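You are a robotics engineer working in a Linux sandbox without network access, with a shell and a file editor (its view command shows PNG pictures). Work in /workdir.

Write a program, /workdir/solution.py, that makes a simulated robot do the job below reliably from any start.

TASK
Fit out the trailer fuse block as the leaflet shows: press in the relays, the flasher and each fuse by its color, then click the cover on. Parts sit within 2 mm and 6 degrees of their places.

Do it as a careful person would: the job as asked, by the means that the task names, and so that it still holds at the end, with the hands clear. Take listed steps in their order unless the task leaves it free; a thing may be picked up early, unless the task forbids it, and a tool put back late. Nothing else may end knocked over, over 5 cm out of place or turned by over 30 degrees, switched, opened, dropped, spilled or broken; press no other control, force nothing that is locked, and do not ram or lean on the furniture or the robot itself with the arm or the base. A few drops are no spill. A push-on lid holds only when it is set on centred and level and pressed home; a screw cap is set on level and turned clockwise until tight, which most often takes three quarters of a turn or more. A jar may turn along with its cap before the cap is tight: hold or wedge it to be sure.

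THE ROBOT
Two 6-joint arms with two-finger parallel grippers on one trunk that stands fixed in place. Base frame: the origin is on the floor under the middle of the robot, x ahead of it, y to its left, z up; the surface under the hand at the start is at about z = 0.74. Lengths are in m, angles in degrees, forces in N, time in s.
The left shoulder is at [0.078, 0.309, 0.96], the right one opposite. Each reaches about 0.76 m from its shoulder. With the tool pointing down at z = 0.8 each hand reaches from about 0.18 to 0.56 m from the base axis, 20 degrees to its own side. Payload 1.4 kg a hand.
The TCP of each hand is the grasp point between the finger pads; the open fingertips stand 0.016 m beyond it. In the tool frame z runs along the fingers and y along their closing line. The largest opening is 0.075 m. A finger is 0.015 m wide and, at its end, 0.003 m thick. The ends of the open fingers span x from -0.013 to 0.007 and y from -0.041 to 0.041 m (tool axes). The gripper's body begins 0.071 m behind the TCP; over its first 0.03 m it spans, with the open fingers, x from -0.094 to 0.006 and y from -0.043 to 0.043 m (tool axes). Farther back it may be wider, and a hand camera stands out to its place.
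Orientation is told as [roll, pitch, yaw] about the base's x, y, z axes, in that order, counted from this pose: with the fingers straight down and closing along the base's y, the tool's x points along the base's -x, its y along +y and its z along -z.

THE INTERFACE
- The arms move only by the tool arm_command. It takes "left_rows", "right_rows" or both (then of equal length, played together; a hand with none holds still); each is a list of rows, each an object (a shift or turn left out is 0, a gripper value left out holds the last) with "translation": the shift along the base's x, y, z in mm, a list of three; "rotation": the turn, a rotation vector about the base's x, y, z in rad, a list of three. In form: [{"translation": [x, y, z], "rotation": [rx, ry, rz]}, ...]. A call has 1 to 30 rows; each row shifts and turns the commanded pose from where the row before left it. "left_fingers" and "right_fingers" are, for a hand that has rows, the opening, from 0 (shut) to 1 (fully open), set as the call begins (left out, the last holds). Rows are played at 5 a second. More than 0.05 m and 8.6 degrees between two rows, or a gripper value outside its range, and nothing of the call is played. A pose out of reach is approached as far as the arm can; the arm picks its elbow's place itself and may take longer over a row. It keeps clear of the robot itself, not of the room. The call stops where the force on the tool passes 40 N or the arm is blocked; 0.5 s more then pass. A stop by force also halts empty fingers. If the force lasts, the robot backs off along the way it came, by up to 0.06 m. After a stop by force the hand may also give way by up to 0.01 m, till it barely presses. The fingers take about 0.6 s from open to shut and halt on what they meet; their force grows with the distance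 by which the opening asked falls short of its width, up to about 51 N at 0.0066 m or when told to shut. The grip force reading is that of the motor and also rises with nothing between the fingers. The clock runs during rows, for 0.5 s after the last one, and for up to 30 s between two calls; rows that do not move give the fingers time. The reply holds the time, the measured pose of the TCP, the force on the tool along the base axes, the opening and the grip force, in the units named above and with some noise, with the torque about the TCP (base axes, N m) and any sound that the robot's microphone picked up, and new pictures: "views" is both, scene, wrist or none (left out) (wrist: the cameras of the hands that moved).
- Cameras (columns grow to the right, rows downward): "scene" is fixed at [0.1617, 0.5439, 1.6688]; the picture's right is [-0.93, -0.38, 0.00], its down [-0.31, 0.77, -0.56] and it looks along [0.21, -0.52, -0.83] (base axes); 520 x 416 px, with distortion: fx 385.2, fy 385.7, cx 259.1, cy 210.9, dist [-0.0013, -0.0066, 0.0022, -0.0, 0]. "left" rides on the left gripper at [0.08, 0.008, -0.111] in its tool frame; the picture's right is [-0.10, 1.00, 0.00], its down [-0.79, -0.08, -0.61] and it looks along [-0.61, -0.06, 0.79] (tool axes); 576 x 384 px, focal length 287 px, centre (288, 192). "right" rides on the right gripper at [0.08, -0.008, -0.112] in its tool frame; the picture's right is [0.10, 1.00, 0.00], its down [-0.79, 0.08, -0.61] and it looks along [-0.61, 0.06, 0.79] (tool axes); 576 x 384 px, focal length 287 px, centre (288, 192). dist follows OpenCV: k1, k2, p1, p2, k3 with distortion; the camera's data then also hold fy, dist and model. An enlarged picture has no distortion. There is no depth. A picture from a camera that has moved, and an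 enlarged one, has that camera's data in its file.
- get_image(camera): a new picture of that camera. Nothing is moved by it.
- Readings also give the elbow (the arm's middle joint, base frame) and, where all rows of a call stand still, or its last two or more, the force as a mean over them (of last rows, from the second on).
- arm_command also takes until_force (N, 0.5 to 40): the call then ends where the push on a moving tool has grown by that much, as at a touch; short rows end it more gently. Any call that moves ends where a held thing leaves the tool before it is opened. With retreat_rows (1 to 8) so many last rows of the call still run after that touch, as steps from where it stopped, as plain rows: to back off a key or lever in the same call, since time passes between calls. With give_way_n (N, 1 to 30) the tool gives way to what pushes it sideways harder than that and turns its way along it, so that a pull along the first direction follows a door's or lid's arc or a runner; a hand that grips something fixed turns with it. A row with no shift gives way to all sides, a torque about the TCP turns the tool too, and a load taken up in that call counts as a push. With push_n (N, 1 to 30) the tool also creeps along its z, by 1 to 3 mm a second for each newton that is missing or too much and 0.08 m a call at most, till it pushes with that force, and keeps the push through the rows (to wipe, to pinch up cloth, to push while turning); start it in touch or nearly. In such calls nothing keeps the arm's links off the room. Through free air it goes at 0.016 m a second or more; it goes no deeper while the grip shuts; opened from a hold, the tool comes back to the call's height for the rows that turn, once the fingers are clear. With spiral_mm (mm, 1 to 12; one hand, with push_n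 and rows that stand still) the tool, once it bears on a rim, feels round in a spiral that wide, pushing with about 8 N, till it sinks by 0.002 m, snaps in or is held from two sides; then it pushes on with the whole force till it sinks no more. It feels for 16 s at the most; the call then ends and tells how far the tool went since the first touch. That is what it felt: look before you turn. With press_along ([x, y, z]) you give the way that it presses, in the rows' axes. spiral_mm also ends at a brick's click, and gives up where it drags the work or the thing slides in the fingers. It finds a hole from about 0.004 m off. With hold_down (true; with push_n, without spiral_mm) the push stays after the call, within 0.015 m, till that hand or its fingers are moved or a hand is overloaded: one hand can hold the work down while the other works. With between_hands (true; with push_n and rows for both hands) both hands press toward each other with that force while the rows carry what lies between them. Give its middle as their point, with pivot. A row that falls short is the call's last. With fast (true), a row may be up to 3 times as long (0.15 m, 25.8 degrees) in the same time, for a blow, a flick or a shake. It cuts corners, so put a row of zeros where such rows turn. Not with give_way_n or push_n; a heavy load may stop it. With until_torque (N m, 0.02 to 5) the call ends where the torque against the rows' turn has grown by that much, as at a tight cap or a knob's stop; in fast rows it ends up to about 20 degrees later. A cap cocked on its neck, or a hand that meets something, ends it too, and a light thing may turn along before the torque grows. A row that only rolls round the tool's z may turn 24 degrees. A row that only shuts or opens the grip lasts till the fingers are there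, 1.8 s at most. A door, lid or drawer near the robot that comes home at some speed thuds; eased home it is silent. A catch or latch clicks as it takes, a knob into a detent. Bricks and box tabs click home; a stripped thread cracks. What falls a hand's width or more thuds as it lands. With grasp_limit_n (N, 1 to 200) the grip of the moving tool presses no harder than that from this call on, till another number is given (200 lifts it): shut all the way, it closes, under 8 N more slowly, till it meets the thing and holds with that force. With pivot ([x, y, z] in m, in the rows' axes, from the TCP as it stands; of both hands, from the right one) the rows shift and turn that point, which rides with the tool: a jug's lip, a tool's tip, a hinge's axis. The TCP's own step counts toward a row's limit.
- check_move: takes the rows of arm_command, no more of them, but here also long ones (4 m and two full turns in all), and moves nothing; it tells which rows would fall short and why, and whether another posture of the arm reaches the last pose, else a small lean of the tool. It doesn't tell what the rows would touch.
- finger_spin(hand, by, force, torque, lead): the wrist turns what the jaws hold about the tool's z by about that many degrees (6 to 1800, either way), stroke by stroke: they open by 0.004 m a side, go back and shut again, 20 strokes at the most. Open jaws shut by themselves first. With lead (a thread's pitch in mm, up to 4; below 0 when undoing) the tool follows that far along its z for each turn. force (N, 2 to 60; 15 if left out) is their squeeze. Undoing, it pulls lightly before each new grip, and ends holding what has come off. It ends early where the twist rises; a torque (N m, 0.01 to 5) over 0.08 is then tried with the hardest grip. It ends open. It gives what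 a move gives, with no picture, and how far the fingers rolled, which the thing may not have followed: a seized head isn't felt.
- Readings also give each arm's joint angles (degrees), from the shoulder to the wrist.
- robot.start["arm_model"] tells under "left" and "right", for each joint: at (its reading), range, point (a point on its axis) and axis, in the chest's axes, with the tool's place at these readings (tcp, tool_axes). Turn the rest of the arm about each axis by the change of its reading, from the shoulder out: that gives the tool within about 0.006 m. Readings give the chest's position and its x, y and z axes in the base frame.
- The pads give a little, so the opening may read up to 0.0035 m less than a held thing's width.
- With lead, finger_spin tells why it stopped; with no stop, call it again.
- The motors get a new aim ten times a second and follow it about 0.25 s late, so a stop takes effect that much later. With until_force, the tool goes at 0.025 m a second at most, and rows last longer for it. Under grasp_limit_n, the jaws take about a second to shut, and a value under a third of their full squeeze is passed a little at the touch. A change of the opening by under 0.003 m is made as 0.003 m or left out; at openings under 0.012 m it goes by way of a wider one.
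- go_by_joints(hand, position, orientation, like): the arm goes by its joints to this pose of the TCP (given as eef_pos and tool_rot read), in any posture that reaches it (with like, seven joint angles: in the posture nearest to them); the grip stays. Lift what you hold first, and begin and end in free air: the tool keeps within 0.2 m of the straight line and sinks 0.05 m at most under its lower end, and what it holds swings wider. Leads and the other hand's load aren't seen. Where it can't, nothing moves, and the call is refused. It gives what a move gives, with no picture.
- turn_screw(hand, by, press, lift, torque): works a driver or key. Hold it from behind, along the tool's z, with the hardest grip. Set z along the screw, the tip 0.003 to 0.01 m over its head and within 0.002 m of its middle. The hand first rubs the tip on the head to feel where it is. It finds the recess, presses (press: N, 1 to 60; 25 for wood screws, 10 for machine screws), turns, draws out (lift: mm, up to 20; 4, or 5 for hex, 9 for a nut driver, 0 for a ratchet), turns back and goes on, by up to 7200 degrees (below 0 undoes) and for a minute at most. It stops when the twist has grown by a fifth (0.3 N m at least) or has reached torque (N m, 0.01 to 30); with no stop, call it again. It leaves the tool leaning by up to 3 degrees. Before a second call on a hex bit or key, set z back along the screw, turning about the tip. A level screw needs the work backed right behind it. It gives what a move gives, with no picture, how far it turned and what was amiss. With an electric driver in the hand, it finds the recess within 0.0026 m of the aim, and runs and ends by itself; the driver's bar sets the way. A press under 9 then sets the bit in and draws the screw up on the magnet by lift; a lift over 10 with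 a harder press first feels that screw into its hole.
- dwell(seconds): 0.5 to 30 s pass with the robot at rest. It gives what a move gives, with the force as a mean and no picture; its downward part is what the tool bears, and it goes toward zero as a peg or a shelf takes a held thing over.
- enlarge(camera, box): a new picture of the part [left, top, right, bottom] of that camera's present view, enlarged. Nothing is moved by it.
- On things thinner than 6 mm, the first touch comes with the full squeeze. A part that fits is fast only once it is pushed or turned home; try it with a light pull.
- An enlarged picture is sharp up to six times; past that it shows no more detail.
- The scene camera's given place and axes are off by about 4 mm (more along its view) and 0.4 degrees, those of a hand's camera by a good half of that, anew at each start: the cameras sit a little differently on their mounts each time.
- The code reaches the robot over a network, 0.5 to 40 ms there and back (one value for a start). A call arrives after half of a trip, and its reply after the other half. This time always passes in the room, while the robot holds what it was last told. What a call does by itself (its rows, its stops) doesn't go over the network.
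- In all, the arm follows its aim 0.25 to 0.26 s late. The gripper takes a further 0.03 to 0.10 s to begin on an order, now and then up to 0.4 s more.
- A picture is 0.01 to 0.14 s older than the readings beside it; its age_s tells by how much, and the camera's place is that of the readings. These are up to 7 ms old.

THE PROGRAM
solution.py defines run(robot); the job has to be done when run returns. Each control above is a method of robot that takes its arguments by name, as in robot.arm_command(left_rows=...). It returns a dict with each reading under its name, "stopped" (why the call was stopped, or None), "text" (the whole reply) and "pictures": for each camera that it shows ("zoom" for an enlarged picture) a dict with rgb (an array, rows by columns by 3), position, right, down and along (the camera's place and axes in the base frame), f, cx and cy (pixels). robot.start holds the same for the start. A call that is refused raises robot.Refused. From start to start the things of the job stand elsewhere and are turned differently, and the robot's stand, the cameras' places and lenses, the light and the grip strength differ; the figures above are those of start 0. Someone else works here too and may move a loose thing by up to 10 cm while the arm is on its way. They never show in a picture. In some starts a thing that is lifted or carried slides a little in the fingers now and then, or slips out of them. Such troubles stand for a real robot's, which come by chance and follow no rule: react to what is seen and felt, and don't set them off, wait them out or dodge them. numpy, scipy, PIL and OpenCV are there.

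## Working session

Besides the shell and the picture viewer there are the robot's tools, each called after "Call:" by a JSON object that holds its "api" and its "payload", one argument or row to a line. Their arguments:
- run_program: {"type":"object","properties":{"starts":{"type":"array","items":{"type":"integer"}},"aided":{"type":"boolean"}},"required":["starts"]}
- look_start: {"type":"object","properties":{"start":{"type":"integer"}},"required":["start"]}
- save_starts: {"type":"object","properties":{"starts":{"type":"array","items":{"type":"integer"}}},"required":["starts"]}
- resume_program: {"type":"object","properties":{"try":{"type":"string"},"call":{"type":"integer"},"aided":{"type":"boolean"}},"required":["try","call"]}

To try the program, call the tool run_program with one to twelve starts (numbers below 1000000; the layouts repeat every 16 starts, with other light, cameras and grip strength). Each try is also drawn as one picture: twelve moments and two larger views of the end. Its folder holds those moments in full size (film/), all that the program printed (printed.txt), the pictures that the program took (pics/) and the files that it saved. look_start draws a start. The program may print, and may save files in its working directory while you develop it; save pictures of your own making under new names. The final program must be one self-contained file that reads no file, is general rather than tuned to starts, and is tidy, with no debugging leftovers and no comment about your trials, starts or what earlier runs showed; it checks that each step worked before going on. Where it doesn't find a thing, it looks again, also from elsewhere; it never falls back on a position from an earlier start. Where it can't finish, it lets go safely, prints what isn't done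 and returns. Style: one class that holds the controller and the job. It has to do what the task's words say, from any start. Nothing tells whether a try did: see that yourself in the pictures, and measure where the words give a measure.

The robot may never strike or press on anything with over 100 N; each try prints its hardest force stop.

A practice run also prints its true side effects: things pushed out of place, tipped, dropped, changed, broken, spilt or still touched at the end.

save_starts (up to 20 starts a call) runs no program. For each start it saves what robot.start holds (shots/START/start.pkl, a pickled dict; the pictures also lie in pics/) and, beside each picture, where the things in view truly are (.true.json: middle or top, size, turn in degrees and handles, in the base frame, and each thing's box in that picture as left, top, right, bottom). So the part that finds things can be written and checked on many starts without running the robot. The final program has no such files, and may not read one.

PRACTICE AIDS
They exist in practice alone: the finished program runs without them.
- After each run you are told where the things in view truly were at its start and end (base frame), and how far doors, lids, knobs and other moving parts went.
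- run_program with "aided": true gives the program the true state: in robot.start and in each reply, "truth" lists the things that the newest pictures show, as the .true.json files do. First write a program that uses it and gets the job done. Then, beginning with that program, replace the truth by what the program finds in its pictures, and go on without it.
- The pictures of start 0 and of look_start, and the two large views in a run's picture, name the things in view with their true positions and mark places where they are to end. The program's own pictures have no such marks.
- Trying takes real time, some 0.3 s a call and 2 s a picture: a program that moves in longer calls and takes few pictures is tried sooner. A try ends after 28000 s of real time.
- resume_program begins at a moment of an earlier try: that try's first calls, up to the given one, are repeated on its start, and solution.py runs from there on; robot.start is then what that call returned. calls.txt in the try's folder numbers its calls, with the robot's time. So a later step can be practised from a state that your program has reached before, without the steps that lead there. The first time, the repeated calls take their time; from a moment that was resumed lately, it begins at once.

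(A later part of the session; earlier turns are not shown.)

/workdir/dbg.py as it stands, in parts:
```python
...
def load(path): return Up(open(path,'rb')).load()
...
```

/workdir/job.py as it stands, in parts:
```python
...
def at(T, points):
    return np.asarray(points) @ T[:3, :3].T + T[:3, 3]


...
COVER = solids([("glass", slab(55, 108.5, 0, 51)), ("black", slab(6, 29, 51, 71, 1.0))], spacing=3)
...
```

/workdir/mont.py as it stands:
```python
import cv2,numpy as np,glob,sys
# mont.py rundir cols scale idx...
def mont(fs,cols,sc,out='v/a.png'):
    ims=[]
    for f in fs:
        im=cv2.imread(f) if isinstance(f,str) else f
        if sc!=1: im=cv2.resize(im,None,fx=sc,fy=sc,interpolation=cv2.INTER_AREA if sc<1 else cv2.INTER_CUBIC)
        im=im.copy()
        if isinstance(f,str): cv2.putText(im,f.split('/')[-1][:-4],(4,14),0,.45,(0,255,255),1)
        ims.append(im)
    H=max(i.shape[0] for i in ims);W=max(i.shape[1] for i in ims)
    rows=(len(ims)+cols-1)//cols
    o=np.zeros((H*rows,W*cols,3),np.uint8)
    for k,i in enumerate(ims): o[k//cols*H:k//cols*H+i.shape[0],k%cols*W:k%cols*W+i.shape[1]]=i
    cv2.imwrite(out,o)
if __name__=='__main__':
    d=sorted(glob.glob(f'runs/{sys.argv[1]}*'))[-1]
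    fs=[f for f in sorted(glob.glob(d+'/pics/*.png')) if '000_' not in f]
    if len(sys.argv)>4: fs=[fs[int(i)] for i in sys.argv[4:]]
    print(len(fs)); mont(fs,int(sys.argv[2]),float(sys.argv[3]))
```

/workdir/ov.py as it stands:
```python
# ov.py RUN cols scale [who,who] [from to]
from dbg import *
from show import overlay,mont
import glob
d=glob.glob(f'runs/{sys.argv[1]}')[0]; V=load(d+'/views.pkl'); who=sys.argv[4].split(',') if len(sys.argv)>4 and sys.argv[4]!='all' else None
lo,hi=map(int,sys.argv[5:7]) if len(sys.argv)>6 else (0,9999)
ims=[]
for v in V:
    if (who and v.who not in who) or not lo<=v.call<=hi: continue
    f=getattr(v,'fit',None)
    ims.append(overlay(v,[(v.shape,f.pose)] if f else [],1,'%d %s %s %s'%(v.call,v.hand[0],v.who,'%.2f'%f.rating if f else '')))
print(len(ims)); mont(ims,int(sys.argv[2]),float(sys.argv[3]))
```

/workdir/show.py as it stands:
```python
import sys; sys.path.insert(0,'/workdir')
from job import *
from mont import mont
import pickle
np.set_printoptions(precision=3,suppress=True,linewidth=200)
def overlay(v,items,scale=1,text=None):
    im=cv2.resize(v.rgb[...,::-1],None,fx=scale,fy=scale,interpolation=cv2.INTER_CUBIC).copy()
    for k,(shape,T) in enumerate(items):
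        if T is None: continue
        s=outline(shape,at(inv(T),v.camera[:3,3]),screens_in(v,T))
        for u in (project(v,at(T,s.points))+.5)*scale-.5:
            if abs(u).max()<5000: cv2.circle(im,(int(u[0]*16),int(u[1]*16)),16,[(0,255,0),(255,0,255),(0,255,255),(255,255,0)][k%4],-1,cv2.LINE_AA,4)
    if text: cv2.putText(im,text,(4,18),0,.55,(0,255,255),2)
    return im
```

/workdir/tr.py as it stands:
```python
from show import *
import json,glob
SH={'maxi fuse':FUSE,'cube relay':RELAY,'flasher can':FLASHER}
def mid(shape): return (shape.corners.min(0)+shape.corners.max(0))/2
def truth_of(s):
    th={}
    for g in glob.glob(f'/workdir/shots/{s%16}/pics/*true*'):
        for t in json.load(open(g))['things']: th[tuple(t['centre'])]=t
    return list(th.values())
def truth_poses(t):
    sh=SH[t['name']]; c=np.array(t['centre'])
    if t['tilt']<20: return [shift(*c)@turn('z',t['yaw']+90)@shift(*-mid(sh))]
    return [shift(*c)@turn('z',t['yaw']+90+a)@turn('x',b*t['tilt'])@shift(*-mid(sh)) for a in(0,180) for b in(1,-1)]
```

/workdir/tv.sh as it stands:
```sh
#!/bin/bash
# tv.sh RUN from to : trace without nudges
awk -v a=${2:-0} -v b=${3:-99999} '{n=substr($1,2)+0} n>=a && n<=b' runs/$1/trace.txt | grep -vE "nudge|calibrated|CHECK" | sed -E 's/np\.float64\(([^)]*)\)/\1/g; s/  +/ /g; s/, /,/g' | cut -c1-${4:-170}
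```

```bash
cd /workdir && ./tv.sh 018_start51 85 130 | grep -v travel; echo; ./tv.sh 018_start50 60 150 | grep -v travel; echo;  ./tv.sh 018_start48 140 205 | grep -v travel
```

```text
#87 t142.8 sight left relay left (0.36,[-1.0,-0.2,2.4,1.4,-0.4,-0.4])
#87 t142.8 fresh (0.36,[-1.0,-0.4,2.3,1.4,-0.3,-0.7])
#89 t146.0 sight left relay left (0.5,[0.5,-0.7,-1.8,-0.4,0.4,0.8])
#93 t149.1 approach left [-1.2 -0.4 0.1]
#94 t150.2 shut left 0.027 off [-1.2,0.0,0.5,0.0,-0.1,-0.1]
#97 t152.3 hold left (0.63,[-0.4,-0.2,15.5,0.2,0.7,-0.0]) (0.63,[-0.3,-0.2,15.4,0.3,0.8,-0.0])
#97 t152.3 meeting 3.1 (array([90.,20.,0.,10.,0.]),[390.0,-75.0,840.0,-7.9,-51.7,-73.8])
#99 t160.8 hold left (0.62,[-0.3,-0.2,15.4,0.1,0.5,-0.1]) (0.63,[-0.2,-0.2,15.2,0.2,0.6,-0.2])
#102 t164.8 sight left relay right (0.72,[-2.8,0.1,-0.2,0.8,0.3,-0.3])
#104 t166.5 sight left relay right (0.76,[0.5,-0.5,-0.2,0.1,-0.3,0.3])
#108 t169.6 approach right [ 0.5 -0.4 -1. ]
#109 t170.8 shut right 0.0365 off [1.1,0.1,-0.4,0.1,0.1,-0.3]
#111 t173.2 SETBACK left relay the right hand couldn't take it
#112 t173.2 hold left (0.63,[-0.4,-0.2,15.4,0.1,0.5,-0.2]) (0.63,[-0.3,-0.1,15.3,0.2,0.6,-0.2])
#112 t173.2 meeting 3.5 (array([90.,10.,0.,10.,0.]),[345.0,-140.0,840.0,-15.0,-51.9,-87.7])
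#115 t180.2 hold left (0.58,[-0.4,-0.2,15.4,0.1,0.5,-0.0]) (0.58,[-0.3,-0.1,15.3,0.1,0.6,-0.1])
#118 t184.2 sight left relay right (0.7,[-2.1,0.5,-3.2,0.4,0.9,-0.2])
#120 t185.7 sight left relay right (0.77,[1.1,-0.1,0.5,-0.3,-0.5,0.1])
#124 t188.8 approach right [-0.7 -0. -0.5]
#125 t189.9 shut right 0.0365 off [0.1,0.9,-0.1,0.2,-0.0,-0.3]
#127 t192.4 SETBACK left relay the right hand couldn't take it
#128 t192.4 hold left (0.52,[-0.5,-0.2,15.7,0.1,0.5,-0.1]) (0.54,[-0.4,-0.2,15.4,0.1,1.9,-0.0])
#128 t192.4 meeting 3.5 (array([90.,20.,0.,10.,0.]),[390.0,-75.0,840.0,-7.9,-51.7,-73.8])
#130 t196.8 hold left (0.59,[-0.2,-0.2,15.2,0.1,0.5,-0.0]) (0.6,[-0.1,-0.1,15.1,0.2,0.7,-0.0])

#64 t96.8 bench [[-136.0,244.0,-28.0,0.0,0.0,-2.0],[-20.0,266.0,-28.0,0.0,0.0,0.0]] 55.848064 [148.0,240.0,-37.0,0.0,0.0,6.0]
#66 t104.5 identify cover right [ 0.472 -0.346 0.758] (0.66,[471.9,-339.9,740.5,-1.0,0.8,43.8])
#68 t107.9 identify red fuse right [ 0.45 -0.048 0.758] (0.64,[463.6,-52.3,741.7,28.0,-112.9,-107.2])
#70 t111.1 identify green fuse left [0.532 0.335 0.758] (0.52,[548.3,340.9,737.6,75.9,-52.3,-56.9])
#72 t114.3 identify yellow fuse left [0.35 0.177 0.758] (0.43,[352.8,153.1,739.6,15.7,-122.9,-110.8])
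#75 t119.6 identify purple fuse right [0.439 0.014 0.758] (0.78,[439.9,23.3,743.7,79.1,46.8,47.7])
#77 t123.2 identify blue fuse left [0.426 0.334 0.758] (0.69,[442.1,330.4,738.4,63.8,-73.8,-78.1])
#79 t125.7 identify orange fuse left [0.458 0.194 0.758] (0.75,[469.7,191.5,741.6,89.6,-17.2,-20.7])
#81 t128.3 identify left relay left [0.376 0.164 0.758] None
#83 t132.9 identify left relay left [0.495 0.245 0.758] (0.18,[477.1,247.3,754.6,-27.6,-86.9,-23.1])
#85 t138.3 identify left relay left [0.526 0.195 0.758] (0.74,[536.1,190.1,754.7,0.3,-1.5,-1.1])
#87 t143.0 identify right relay left [0.376 0.164 0.758] None
#89 t147.6 identify right relay left [0.495 0.245 0.758] (0.15,[477.2,249.8,753.5,-24.6,-86.8,-24.8])
#92 t154.5 identify right relay right [0.348 0.121 0.758] None
#95 t164.2 identify right relay left [0.526 0.195 0.758] (0.84,[524.0,193.5,769.3,1.5,-1.2,0.0])
#97 t168.9 identify flasher left [0.346 0.109 0.758] (-0.03,[370.5,108.2,755.4,-68.4,-70.5,-69.5])
#99 t172.4 identify flasher left [0.475 0.258 0.758] (0.12,[476.4,261.2,761.7,73.3,47.2,39.4])
#101 t176.6 identify flasher right [ 0.651 -0.424 0.758] (0.02,[674.3,-485.8,755.1,-88.2,-24.1,-22.8])
#103 t181.3 identify flasher left [0.667 0.284 0.758] (0.12,[710.7,245.2,757.8,14.5,-92.5,-31.6])
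#104 t181.3 identify flasher left [0.664 0.326 0.758] (0.15,[677.0,365.5,754.9,80.8,-42.3,50.2])
#106 t185.6 identify flasher left [0.36 0.165 0.758] None
#108 t188.4 identify flasher left [0.536 0.191 0.758] None
#109 t188.4 identify flasher right [ 0.652 -0.492 0.758] (0.03,[672.1,-491.2,755.5,-68.3,-69.8,-68.2])
#109 t188.4 plan left relay 6.4 left 7 [ 0. 30. 0. 10. 0.] 0.042
#111 t194.9 sight left relay left None
#111 t194.9 fresh (0.19,[-18.1,-6.3,21.9,-5.2,3.3,-9.4])
#113 t198.2 identify left relay left [0.536 0.19 0.768] (0.69,[513.6,199.9,747.4,2.9,-2.9,178.4])
#113 t198.2 SETBACK left relay it isn't where it was seen
#113 t198.2 plan left relay inf right 0 [ 0. -55. 0. 10. 0.] 0.037
#113 t198.2 SETBACK left relay no grasp reaches it
#121 t211.3 identify left relay left [0.501 0.245 0.758] (0.53,[477.4,258.4,751.1,-51.2,92.5,-90.4])
#123 t215.3 identify flasher left [0.345 0.079 0.758] (0.24,[344.4,74.1,757.1,89.3,11.5,9.3])
#123 t215.3 plan left relay 10.3 left 88 [ 90. 125. 6. 7. 0.] 0.042
#125 t221.4 sight left relay left (0.5,[3.1,5.4,0.5,-0.7,-1.1,-0.2])
#125 t221.4 fresh (0.43,[3.1,5.0,-0.1,-1.0,-1.1,-0.2])
#127 t224.2 sight left relay left (0.57,[-1.3,-3.4,2.5,0.6,1.0,0.8])
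#131 t227.2 approach left [ 1.1 -1.4 1.5]
#132 t228.1 approach left [ 0.4 -0.8 0.5]
#133 t229.2 shut left 0.0274 off [0.9,0.4,-0.0,0.0,0.2,0.0]
#136 t231.2 hold left (0.6,[-1.9,-0.3,16.5,-0.1,-0.0,-0.7]) (0.62,[-2.2,-0.2,17.0,-0.3,-0.1,-1.2])
#136 t231.2 meeting 5.3 (array([90.,48.,0.,10.,0.]),[435.0,-75.0,840.0,-7.9,-51.7,-73.8])
#138 t236.5 hold left (0.12,[4.0,-0.0,18.4,-0.2,1.9,0.0]) (0.6,[3.8,0.1,21.5,-0.6,15.5,0.3])
#141 t241.1 sight left relay right (0.68,[3.3,6.3,-4.2,2.1,-0.2,0.4])
#143 t242.6 sight left relay right (0.73,[-1.1,0.1,-0.7,-0.0,-0.0,0.3])
#147 t245.8 approach right [ 6.3 -3.2 4. ]
#148 t246.5 approach right [ 6.9 -3.1 4. ]
#149 t247.2 approach right [ 6.7 -3.1 4.2]

#140 t206.5 ['heard: snap']
#140 t206.5 push 13 [-0.2 0.1 15.1] 0.027 True
#141 t207.5 push 16 [-3.2 -1.7 19.6] 0.027 True
#146 t211.6 seat 1 49 49 49 [0.5,0.7,3.5,-0.0,-0.2,0.1]
#147 t211.6 seated? left relay (0.61,[0.9,0.2,1.0,0.2,-0.1,-0.1])
#147 t211.6 plan flasher 10.4 right 1014 [315 -70 -6 7 -8] 0.044
#149 t224.4 sight flasher right (0.7,[-2.5,-0.9,4.0,0.2,0.7,-2.0])
#149 t224.4 fresh (0.7,[-2.6,-0.9,4.0,0.5,1.0,-1.8])
#151 t226.3 sight flasher right (0.75,[2.0,-0.8,-2.2,0.3,-0.2,-1.4])
#155 t229.6 approach right [3.7 0.2 2. ]
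#156 t230.4 approach right [5.9 0.9 2.4]
#157 t231.1 approach right [5.2 1.5 2.6]
#160 t233.9 SETBACK flasher the grasp missed
#160 t233.9 plan flasher 5.8 left 1051 [ 330 -100 -6 7 0] 0.044
#163 t245.8 sight flasher left (0.55,[-4.8,2.4,0.5,-0.9,-0.7,-4.4])
#163 t245.8 fresh (0.53,[-4.5,2.2,0.6,-0.9,-0.8,-1.3])
#165 t249.3 SETBACK flasher the grasp missed
#165 t249.3 plan flasher inf right 0 [ 0 -55 0 11 0] 0.039
#165 t249.3 SETBACK flasher no grasp reaches it
#177 t264.3 identify flasher right [ 0.62 -0.037 0.758] (0.53,[621.0,-29.3,755.8,19.6,-108.6,99.3])
#177 t264.3 plan flasher 13.0 right 1014 [315 -70 -6 7 -8] 0.044
#179 t281.8 sight flasher right (0.69,[0.4,1.1,-1.5,0.6,0.2,-1.8])
#179 t281.8 fresh (0.69,[0.4,1.1,-1.4,0.7,0.6,-26.4])
#181 t284.4 sight flasher right (0.76,[0.3,-0.8,0.9,-0.1,-0.1,-2.1])
#184 t287.2 stopped right stopped in row 2 (right hand): the force on the tool passed its limit at 40 N (the readings are from after the stop); the commanded pose is now 
#186 t288.8 SETBACK flasher the grasp missed
#186 t288.8 plan flasher 8.3 left 1103 [345 -90 -6 7 8] 0.044
#189 t298.3 sight flasher left (0.55,[4.0,5.8,0.2,0.0,-0.8,-1.0])
#189 t298.3 fresh (0.58,[4.2,5.7,0.3,0.7,-0.9,-81.6])
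#191 t301.1 sight flasher left (0.55,[0.5,1.2,2.4,-0.6,0.2,-3.5])
#195 t304.2 approach left [12.7 -3.2 11.4]
#196 t305.0 approach left [ 1.7 -8.5 16. ]
#197 t305.8 approach left [ 5.3 -8.1 7.5]
#199 t307.4 SETBACK flasher the grasp missed
#199 t307.4 plan flasher inf right 0 [ 0 -55 0 11 0] 0.039
#199 t307.4 SETBACK flasher no grasp reaches it
#199 t307.4 plan red fuse 9.4 left 184 [270. 125. -3. 7. 8.] 0.0432
#202 t319.6 sight red fuse left (0.69,[-1.1,0.7,5.8,1.0,0.1,1.0])
#202 t319.6 fresh (0.68,[-1.2,1.0,5.3,1.2,0.2,1.2])
#204 t321.5 sight red fuse left (0.68,[-1.6,0.8,1.4,0.2,-0.4,-0.2])
```

```bash
cd /workdir && cp -r job.py /tmp/ && python3 ov.py 018_start50 6 0.4 all 80 125; cp v/a.png v/b.png; python3 - <<'E'
from dbg import *
from show import overlay,mont
ims=[]
for r,cs in(('51',(87,89,102,104,112)),('48',(149,151,163,179,181,189,191))):
    V=load(f'runs/018_start{r}/views.pkl')
    for v in V:
        if v.call in cs:
            f=getattr(v,'fit',None); ims.append(overlay(v,[(v.shape,f.pose)] if f else [],1,'%s %d %s %s'%(r,v.call,v.hand[0],v.who)))
mont(ims,4,.55)
E
```

```text
23
```

View /workdir/v/a.png

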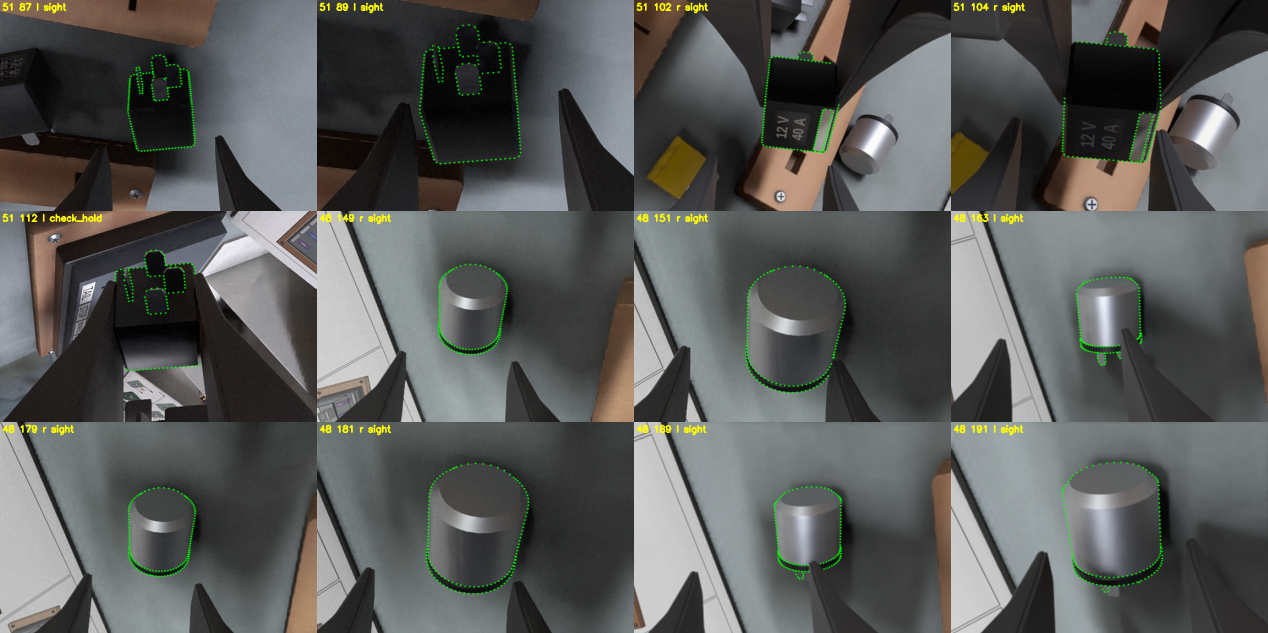

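View /workdir/v/b.png

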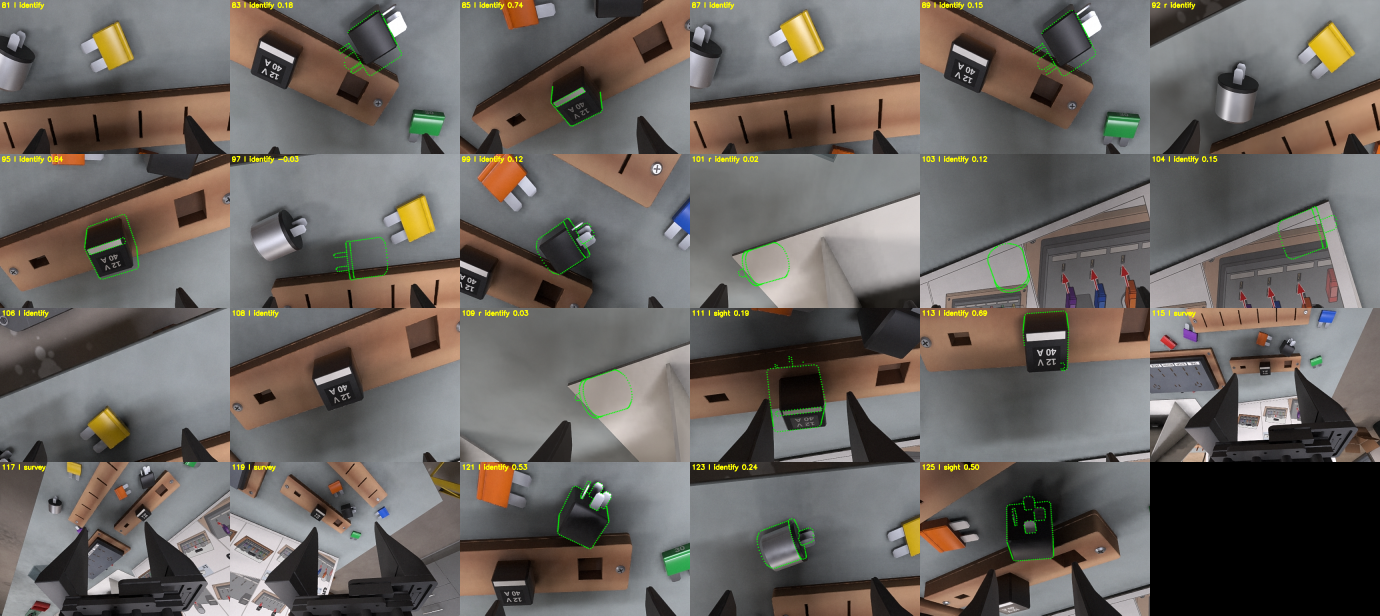

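```bash
cd /workdir && cat > err.py <<'E'
from dbg import *
from tr import SH,mid
import glob
for d in sorted(glob.glob(f'runs/{sys.argv[1]}*')):
    V=load(d+'/views.pkl'); S=load(d+'/state_end.pkl'); o=[]
    for v in V:
        f=getattr(v,'fit',None)
        if not f or f.rating<.33 or v.who not in sys.argv[2].split(','): continue
        m=at(f.pose,mid(v.shape)); T=[t for t in v.truth if SH.get(t['name'],COVER if 'cover' in t['name'] else None) is v.shape]
        if not T: continue
        t=min(T,key=lambda t:np.linalg.norm(m-t['centre'])); o.append('%d%s:%.0f,%.0f,%.0f'%(v.call,v.hand[0],*(m-t['centre'])*1000))
    print(d[-2:],S['play'].round(2),S['block'][:2,3],*o)
E
python3 err.py 018 identify,sight; grep calibrated runs/018_start50/trace.txt | tail -1; grep -E "^#(18[2-5]|15[2-7]) " runs/018_start48/trace.txt | cut -c1-200; ls runs/018_start48/film; grep -E "^(157|184|197)\b" runs/018_start48/calls.txt | cut -c1-100; python3 - <<'E'
import sys; sys.path.insert(0,'/workdir')
from mont import mont
import glob
f=sorted(glob.glob('/workdir/runs/018_start48/film/*'))
mont(f[7:11],2,1,'/workdir/v/a.png')
E
```

```text
48 [0.17 0.   0.   0.06 0.05 0.05] [ 0.548 -0.229] 69r:2,-0,1 71r:2,-0,-1 73l:-3,3,-3 75r:-1,1,-6 77r:-0,4,-6 79r:-2,3,4 81r:-2,4,2 83l:-4,0,-3 85l:0,4,-5 90r:-4,6,1 92l:-3,5,-4 94l:-4,3,-4 109r:-5,5,4 111r:-5,5,4 149r:-3,2,0 151r:-3,4,2 163l:-3,3,-3 177r:-4,2,1 179r:-5,4,-0 181r:-5,3,1 189l:-2,2,-2 191l:-4,0,-2 202l:-2,-4,-1 204l:-4,-4,0 217r:-2,3,3 219r:-2,4,3
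49 [0.08 0.   0.   0.05 0.05 0.04] [ 0.496 -0.131] 67r:-5,-2,-0 69l:-0,-1,-6 71l:-2,1,-3 73l:-2,-0,-2 75l:-2,-1,-1 77l:-1,0,-2 79l:-2,-0,-2 81l:-3,1,-4 85r:33,-377,33 87r:-2,-1,1 97l:-3,0,-4 99l:-4,2,-5 101l:-4,2,-6 114r:-1,2,2 116r:-1,2,2 154l:-0,-2,3 156l:-2,-3,4 169r:-6,-7,1 171r:-7,-6,1 208r:12,-1,-15 216r:-2,1,11 221l:-4,-1,11 231l:-1,-1,-6 234r:13,-0,-14 242r:-2,1,11 247l:-3,-1,-6 250r:12,-1,-12
50 [0.12 0.   0.   0.46 0.6  0.94] [ 0.546 -0.075] 66r:-6,6,-0 68r:-1,9,-2 70l:1,11,-6 72l:-4,1,-5 75r:4,6,-0 77l:3,6,-5 79l:-1,-1,-2 85l:1,5,-2 95l:-11,8,12 113l:-21,15,-10 121l:-2,9,-3 125l:-3,7,-9 127l:-0,6,-5 141r:-6,8,-6 143r:-5,9,-6 158r:-2,6,-3 160r:-6,7,-4 175r:-4,6,-3 177r:-5,5,-5
51 [0.07 0.   0.   0.03 0.03 0.03] [ 0.447 -0.279] 62r:0,-0,-2 64l:-1,-1,-2 66l:-2,0,-1 68r:-1,0,-2 70r:-0,1,-1 72l:-2,0,-1 74l:10,1,-9 76l:-4,0,-2 78l:-2,2,-1 84r:-3,2,2 87l:-2,2,-2 89l:-3,1,-1 102r:-2,2,0 104r:-3,2,1 118r:-2,2,2 120r:-3,1,1 133r:-3,3,-0 135r:-3,1,1 149r:-3,2,4 151r:-3,2,4 165r:-2,2,1 167r:-2,2,1
#42 t62.1 calibrated [ 0.5461 -0.075   0.7768 -0.51  ] rms 1.79 [0.12 0.   0.   0.46 0.6  0.94] (array([-0.2, -1.4, -0.3, -4. , -0.7, -2.8]), array([-0.8, -2. ,  1.6,  0.1, -0.8,  1.1])) (array([-0.3, -1.2,  1. ,  0.8,  1.5, -7.9]), array([ 0.8,  2. ,  4.1, -1.6,  0.6,  3.8]))
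#152 t227.2   nudge right [ 0.08  3.07 -5.63  4.4  -0.86  0.01] left [ 0.04  0.62 -0.69  1.09 -0.23  0.23] lag [ 0.58  2.16 -2.22  2.24 -1.05 -0.86]
#153 t228.1   nudge right [ 0.04  1.26  0.1  -0.34 -0.23  0.23] left [-0.25 -0.32 -0.31  0.36  0.21  0.12] lag [ 0.29  1.53  0.78 -1.01 -0.73  0.84]
#154 t228.9   nudge right [-0.25  0.03  0.02 -0.32  0.21  0.12] left [-0.21  0.01 -0.33  0.03 -0.01  0.04] lag [-0.78  1.51  0.43 -1.15  0.75  0.81]
#155 t229.6   nudge right [-0.21  0.22 -0.17 -0.34 -0.01  0.04] left [ 0.06 -0.47  1.17 -0.13 -0.3  -0.12] lag [-0.61  1.22 -0.71 -1.29  0.46  0.65]
#155 t229.6 approach right [3.7 0.2 2. ]
#156 t230.4   nudge right [ 0.06 -0.47  1.17 -0.13 -0.3  -0.12] left [ 0.16 -0.13  0.27  1.15 -0.07  0.09] lag [-0.52 -1.29  1.21 -0.01 -0.86 -0.93]
#156 t230.4 approach right [5.9 0.9 2.4]
#157 t231.1   nudge right [ 0.16 -0.13  0.27  1.15 -0.07  0.09] left [ 0.12 -0.04  0.17  1.1   0.03  0.02] lag [ 0.68 -1.21  1.11  2.8  -0.81  0.87]
#157 t231.1 approach right [5.2 1.5 2.6]
#182 t285.3   nudge right [-0.6   0.    0.    0.   -1.51  0.34] left [ 0.11   nan   nan   nan -0.17  0.2 ] lag [-0.57  0.69  0.74  0.01 -1.    1.  ]
#183 t286.0   nudge right [ 0.11  0.    0.    0.   -0.17  0.2 ] left [-0.04   nan   nan   nan  0.17 -0.17] lag [ 0.52  0.79  0.71 -0.08 -0.74  0.73]
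#184 t287.2 stopped right stopped in row 2 (right hand): the force on the tool passed its limit at 40 N (the readings are from after the stop); the commanded pose is now the measured one []
00_0s.png
01_21s.png
02_49s.png
03_71s.png
04_89s.png
05_109s.png
06_142s.png
07_177s.png
08_209s.png
09_254s.png
10_319s.png
11_372s.png
157 231.1 s arm_command
184 287.2 s arm_command
197 305.8 s arm_command
```

```bash
cd /workdir && cat > moved.py <<'E'
from dbg import *
import glob
for d in sorted(glob.glob(f'runs/{sys.argv[1]}*')):
    V=load(d+'/views.pkl'); last={}
    for v in V:
        for t in v.truth or []:
            if t['name'] in sys.argv[2].split(','):
                k=t['name']; c=(*t['centre'],t['yaw'])
                if k in last and np.abs(np.subtract(c,last[k][1])[:3]).max()>.0015: print(d[-2:],k,last[k],'->',v.call,c)
                last[k]=(v.call,c)
E
python3 moved.py 018_start50 'fuse cover,flasher can'; ./tv.sh 018_start50 123 185 | grep -E "travel|meeting|SETB|stopped"; python3 - <<'E'
import sys; sys.path.insert(0,'/workdir')
from mont import mont
import glob
f=sorted(glob.glob('/workdir/runs/018_start50/film/*')); print(f[8:])
mont(f[8:12],2,1,'/workdir/v/a.png')
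E
```

```text
50 flasher can (92, (0.353, 0.084, 0.755, -111.0)) -> 95 (0.349, 0.057, 0.755, -174.0)
50 fuse cover (138, (0.478, -0.345, 0.776, -45.0)) -> 141 (0.442, -0.281, 0.776, -43.0)
50 fuse cover (141, (0.442, -0.281, 0.776, -43.0)) -> 143 (0.429, -0.253, 0.776, -42.0)
50 fuse cover (143, (0.429, -0.253, 0.776, -42.0)) -> 152 (0.456, -0.306, 0.776, -44.0)
50 fuse cover (152, (0.456, -0.306, 0.776, -44.0)) -> 155 (0.448, -0.329, 0.776, -51.0)
#123 t215.3 travel left [0.475 0.26 0.803] ways 2 rows 11 room 0.031 0.022
#136 t231.2 meeting 5.3 (array([90.,48.,0.,10.,0.]),[435.0,-75.0,840.0,-7.9,-51.7,-73.8])
#136 t231.2 travel left [ 0.435 -0.075 0.84 ] ways 2 rows 12 room 0.027 0.016
#138 t236.5 travel right [ 0.475 -0.186 0.825] ways 1 rows 11 room -0.033 -0.036
#151 t249.5 SETBACK left relay the right hand couldn't take it
#152 t249.5 meeting 4.6 (array([90.,48.,0.,10.,0.]),[390.0,-140.0,840.0,-32.6,-62.4,-77.3])
#152 t249.5 travel left [ 0.39 -0.14 0.84] ways 1 rows 4 room 0.048 0.022
#152 t249.5 travel right [ 0.24 -0.46 0.96] ways 1 rows 11 room -0.010 -0.013
#155 t256.1 travel right [ 0.407 -0.249 0.856] ways 1 rows 8 room 0.026 0.022
#168 t267.9 SETBACK left relay the right hand couldn't take it
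#169 t267.9 meeting 5.1 (array([90.,48.,0.,10.,0.]),[390.0,-140.0,840.0,-32.6,-62.4,-77.3])
#169 t267.9 travel left [ 0.39 -0.14 0.84] ways 1 rows 1 room 0.046 0.022
#169 t267.9 travel right [ 0.24 -0.46 0.96] ways 1 rows 8 room 0.026 0.021
#172 t273.6 travel right [ 0.408 -0.252 0.851] ways 1 rows 8 room 0.018 0.015
#184 t285.6 SETBACK left relay the right hand couldn't take it
['/workdir/runs/018_start50/film/08_183s.png', '/workdir/runs/018_start50/film/09_208s.png', '/workdir/runs/018_start50/film/10_249s.png', '/workdir/runs/018_start50/film/11_286s.png']
```

```bash
cd /workdir && pkill -f t27.py; cat /tmp/pl1.txt /tmp/pl2.txt | tail -n +6; python3 - <<'E'
from dbg import *
from show import overlay,mont
ims=[]
for r,lo,hi in(('49',129,143),('49',166,202),('48',215,255)):
    V=[v for v in load(f'runs/018_start{r}/views.pkl') if lo<=v.call<=hi]
    if lo!=129: V=[V[i] for i in (1,2,5,6,8,9,10,11) if i<len(V)]
    else: V=[V[0],V[1],V[3],V[5]]
    for v in V:
            f=getattr(v,'fit',None); ims.append(overlay(v,[(v.shape,f.pose)] if f else [],1,'%s %d %s %s'%(r,v.call,v.hand[0],v.who)))
mont(ims,4,.55)
E
./tv.sh 018_start49 176 205 | grep -v travel;  ./tv.sh 018_start48 205 255 | grep -v travel
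```

```text
7 le:4l,7l,6l,4l ri:12l,10l,9l,11l fl:4l,4l re:11l,4l gr:4l,4l ye:5l,4l pu:5l,4l bl:5l,4l or:4l,5l co:1r 148s
8 le:6l,4l,4l,7l ri:0r fl:6l,5l re:0r gr:10l,4l ye:6l,4l pu:4l,11l bl:4l,6l or:9l,12l co:1r 70s
9 le:1r ri:1r fl:7r,8r re:11r,12r gr:4l,7l ye:0r pu:4l,7l bl:7l,7l or:7l,14r co:10r 26s
10 le:6l,4l,4l,7l ri:6l,7l,7l,7l fl:5l,6l re:4l,4l gr:5l,4l ye:11r,8l pu:6l,5l bl:4l,10l or:7l,7r co:1r 69s
11 le:6l,4l,4l,7l ri:1r fl:4l,7l re:6l,6l gr:4l,4l ye:4l,7l pu:9l,4l bl:4l,9l or:5l,4l co:2r 65s
12 le:4l,5l,4l,4l ri:14l,14l,13l,13l fl:9l,10l re:2r gr:14l,9l ye:7l,13l pu:infr,14l bl:10l,4l or:15l,10l co:1r 85s
13 le:6l,4l,4l,7l ri:7l,5l,4l,7l fl:4l,7l re:4l,4l gr:5l,4l ye:8l,8l pu:4l,4l bl:5l,5l or:0r co:1r 127s
14 le:4l,6l,6l,4l ri:6l,5l,5l,7l fl:8r,9r re:2r gr:5l,12l ye:4l,6l pu:5l,4l bl:5l,5l or:2r co:2r 196s
15 le:6l,5l,4l,7l ri:1r fl:7r,8r re:4l,5l gr:7l,6l ye:7l,13r pu:9l,8l bl:4l,7l or:19r,23r co:10r 57s
#176 t261.5 shut right 0.0281 off [0.6,-0.8,-0.7,0.1,0.3,0.0]
#181 t265.4 hold right (0.32,[-2.0,-0.4,17.6,0.9,-1.2,1.8]) (0.59,[-4.7,0.1,23.6,0.2,-0.1,1.1])
#181 t265.4 seating [0.1 inf] [0.044 0. ]
#184 t273.9 seat 1 109 106 123 [0.5,-0.7,-1.0,-0.1,0.2,-0.0]
#185 t273.9 hold right (0.75,[-1.1,-0.0,16.6,-0.3,-0.6,-0.7]) (0.75,[-1.1,0.0,16.7,-0.1,-0.9,-0.5])
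#188 t276.0 seat 1 92 92 98 [-0.1,1.5,0.1,-0.0,-0.0,-0.0]
#189 t276.8 pins 0.009 [-7.1 -3.1 2.7]
#190 t277.5 pins 0.005 [-1.5 -0.5 4.1]
#191 t277.5 seat 1 136 100 149 [0.2,-0.1,0.3,-0.0,0.0,0.0]
#192 t278.4 pins 0.002 [0.5 0.5 3. ]
#193 t279.1 pins -0.001 [-1.2 -0.1 -2.9]
#194 t279.8 pins -0.004 [-1. 0.1 -3. ]
#195 t280.7 push 4 [ 0.3 -1. 6.1] 0.0281 False
#196 t281.7 push 7 [-0.5 0.1 10.3] 0.0281 False
#197 t281.7 seat 1 159 96 169 [-1.4,-1.1,-2.2,0.0,0.4,0.1]
#198 t281.7 hold right (0.6,[-1.0,0.1,16.4,0.5,-1.0,0.7]) (0.61,[-1.1,0.1,16.5,0.5,-1.4,0.8])
#198 t281.7 entered? [-0.1 -0.1 -9.3]
#199 t283.1 ['heard: snap']
#199 t283.1 push 10 [-0.3 0.8 15.5] 0.0281 True
#200 t284.0 push 13 [-2.4 0.7 17.7] 0.0281 True
#205 t287.9 seat 1 64 64 66 [1.3,0.8,3.3,-0.0,-0.2,-0.0]
#208 t324.8 approach left [ 0.6 -0.5 0.7]
#209 t326.4 shut left 0.0281 off [0.3,-0.8,0.4,0.1,0.2,0.0]
#212 t328.5 hold left (0.19,[-1.7,0.0,15.9,0.4,-0.2,-0.0]) (0.27,[-2.7,0.1,17.1,1.5,-0.7,-0.5])
#212 t328.5 meeting 1.6 (array([ 0.,20.,0.,8.,0.]),[435.0,120.0,840.0,-32.6,-62.4,-77.3])
#214 t333.2 hold left (0.34,[-1.5,-0.2,16.3,0.7,1.7,0.5]) (0.36,[-1.7,-0.2,16.4,1.1,2.3,0.6])
#217 t338.6 sight red fuse right (0.62,[2.9,5.8,0.7,-2.5,-0.1,-4.2])
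#219 t339.7 sight red fuse right (0.57,[0.3,0.5,-0.6,-0.1,0.1,-0.7])
#223 t342.8 approach right [ 1.4 0.7 -0.3]
#224 t344.0 shut right 0.0079 off [1.0,0.3,-1.1,0.3,0.2,0.2]
#229 t347.9 hold right (0.49,[-0.1,-0.3,15.4,0.2,-2.4,-0.5]) (0.56,[-0.3,-0.3,15.6,0.3,-4.5,-0.8])
#229 t347.9 seating [0.1 inf] [0.0241 0. ]
#232 t356.4 seat 1 257 137 263 [0.7,1.4,-0.6,0.0,0.1,0.2]
#233 t356.4 hold right (0.27,[-0.4,-0.4,15.5,0.0,-1.4,-0.4]) (0.38,[-1.0,-0.4,16.3,-0.3,-6.0,-0.6])
#236 t358.4 seat 1 234 118 238 [-0.3,-0.4,-0.4,0.1,0.1,-0.2]
#237 t359.2 pins 0.009 [-1.2 0.7 8.1]
#238 t360.0 pins 0.005 [ 0.5 -1. 4.1]
#239 t360.0 seat 1 221 110 229 [0.5,-1.0,0.5,-0.1,0.0,-0.0]
#240 t360.9 pins 0.002 [1.7 0.4 1.7]
#241 t361.7 pins -0.001 [ 1. 0. -0.7]
#242 t362.4 pins -0.004 [ 2.4 0.1 -1.2]
#243 t363.4 push 4 [1.3 0.6 4.8] 0.0079 False
#244 t364.3 push 7 [-1. -0.2 7.2] 0.0079 False
#245 t364.3 seat 1 205 102 209 [-0.6,-0.2,-1.7,0.1,0.3,-0.2]
#246 t364.3 hold right (0.42,[-0.6,0.2,16.0,-0.1,0.2,-0.1]) (0.43,[-0.4,0.2,15.7,-0.1,0.8,-0.3])
#246 t364.3 entered? [ 2.2 0.6 -7.8]
#247 t365.6 push 10 [ 0.9 -0.1 11.3] 0.0079 False
#248 t366.5 ['heard: snap']
#248 t366.5 push 13 [ 0.5 -0.9 14.6] 0.0079 True
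#249 t367.5 push 16 [-1.3 -0.8 18.1] 0.0079 True
#254 t371.6 seat 1 236 118 242 [0.1,0.8,3.5,0.0,-0.4,0.2]
#255 t371.6 seated? red fuse (0.2,[0.6,0.3,2.0,-0.4,1.7,2.4])
```

View /workdir/v/a.png

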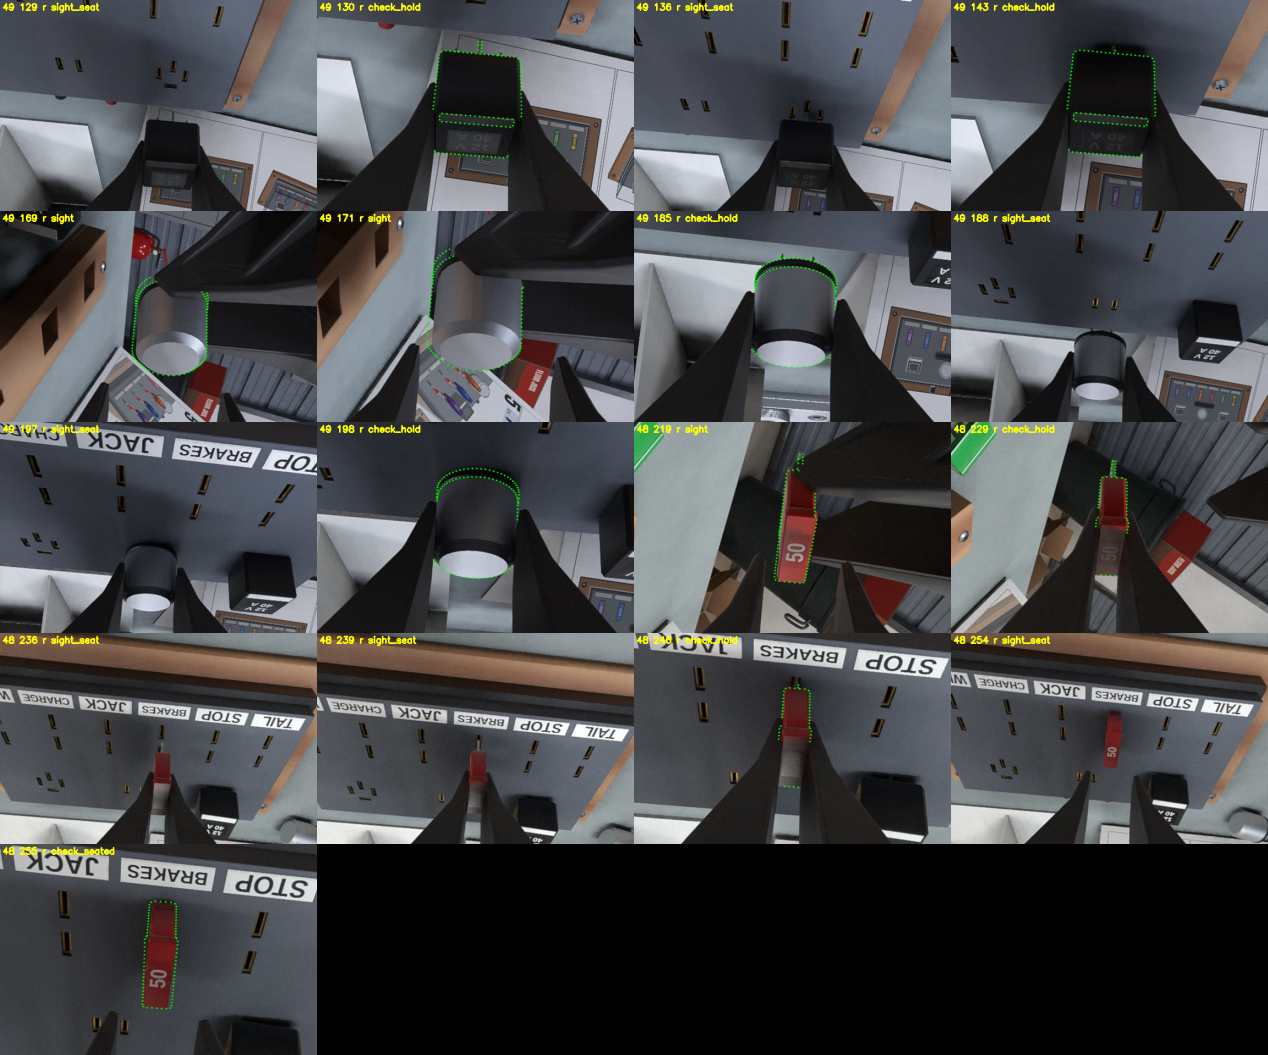

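```bash
cd /workdir; ls; wc -l src/*.py; cat build.sh
```

```text
__pycache__
build.sh
cal.pkl
dbg.py
dev.py
err.py
job.py
kin.py
mont.py
moved.py
ov.py
pics
runs
shots
show.py
solution.py
src
start0
t1.py
t10.py
t11.py
t12.py
t13.py
t14.py
t15.py
t16.py
t17.py
t18.py
t19.py
t2.py
t20.py
t21.py
t22.py
t23.py
t24.py
t25.py
t26.py
t27.py
t3.py
t4.py
t5.py
t6.py
t7.py
t8.py
t9.py
tr.py
tv.sh
v
vis.py
  210 src/a_geometry.py
  131 src/b_block.py
   88 src/c_room.py
   88 src/d_parts.py
  108 src/e_fit.py
  212 src/f_bench.py
   63 src/g_grasp.py
  292 src/m_core.py
   65 src/n_cal.py
  120 src/o_search.py
  129 src/p_plan.py
  237 src/q_act.py
   39 src/r_run.py
 1782 total
#!/bin/bash
cd /workdir; cat src/*.py > job.py
```

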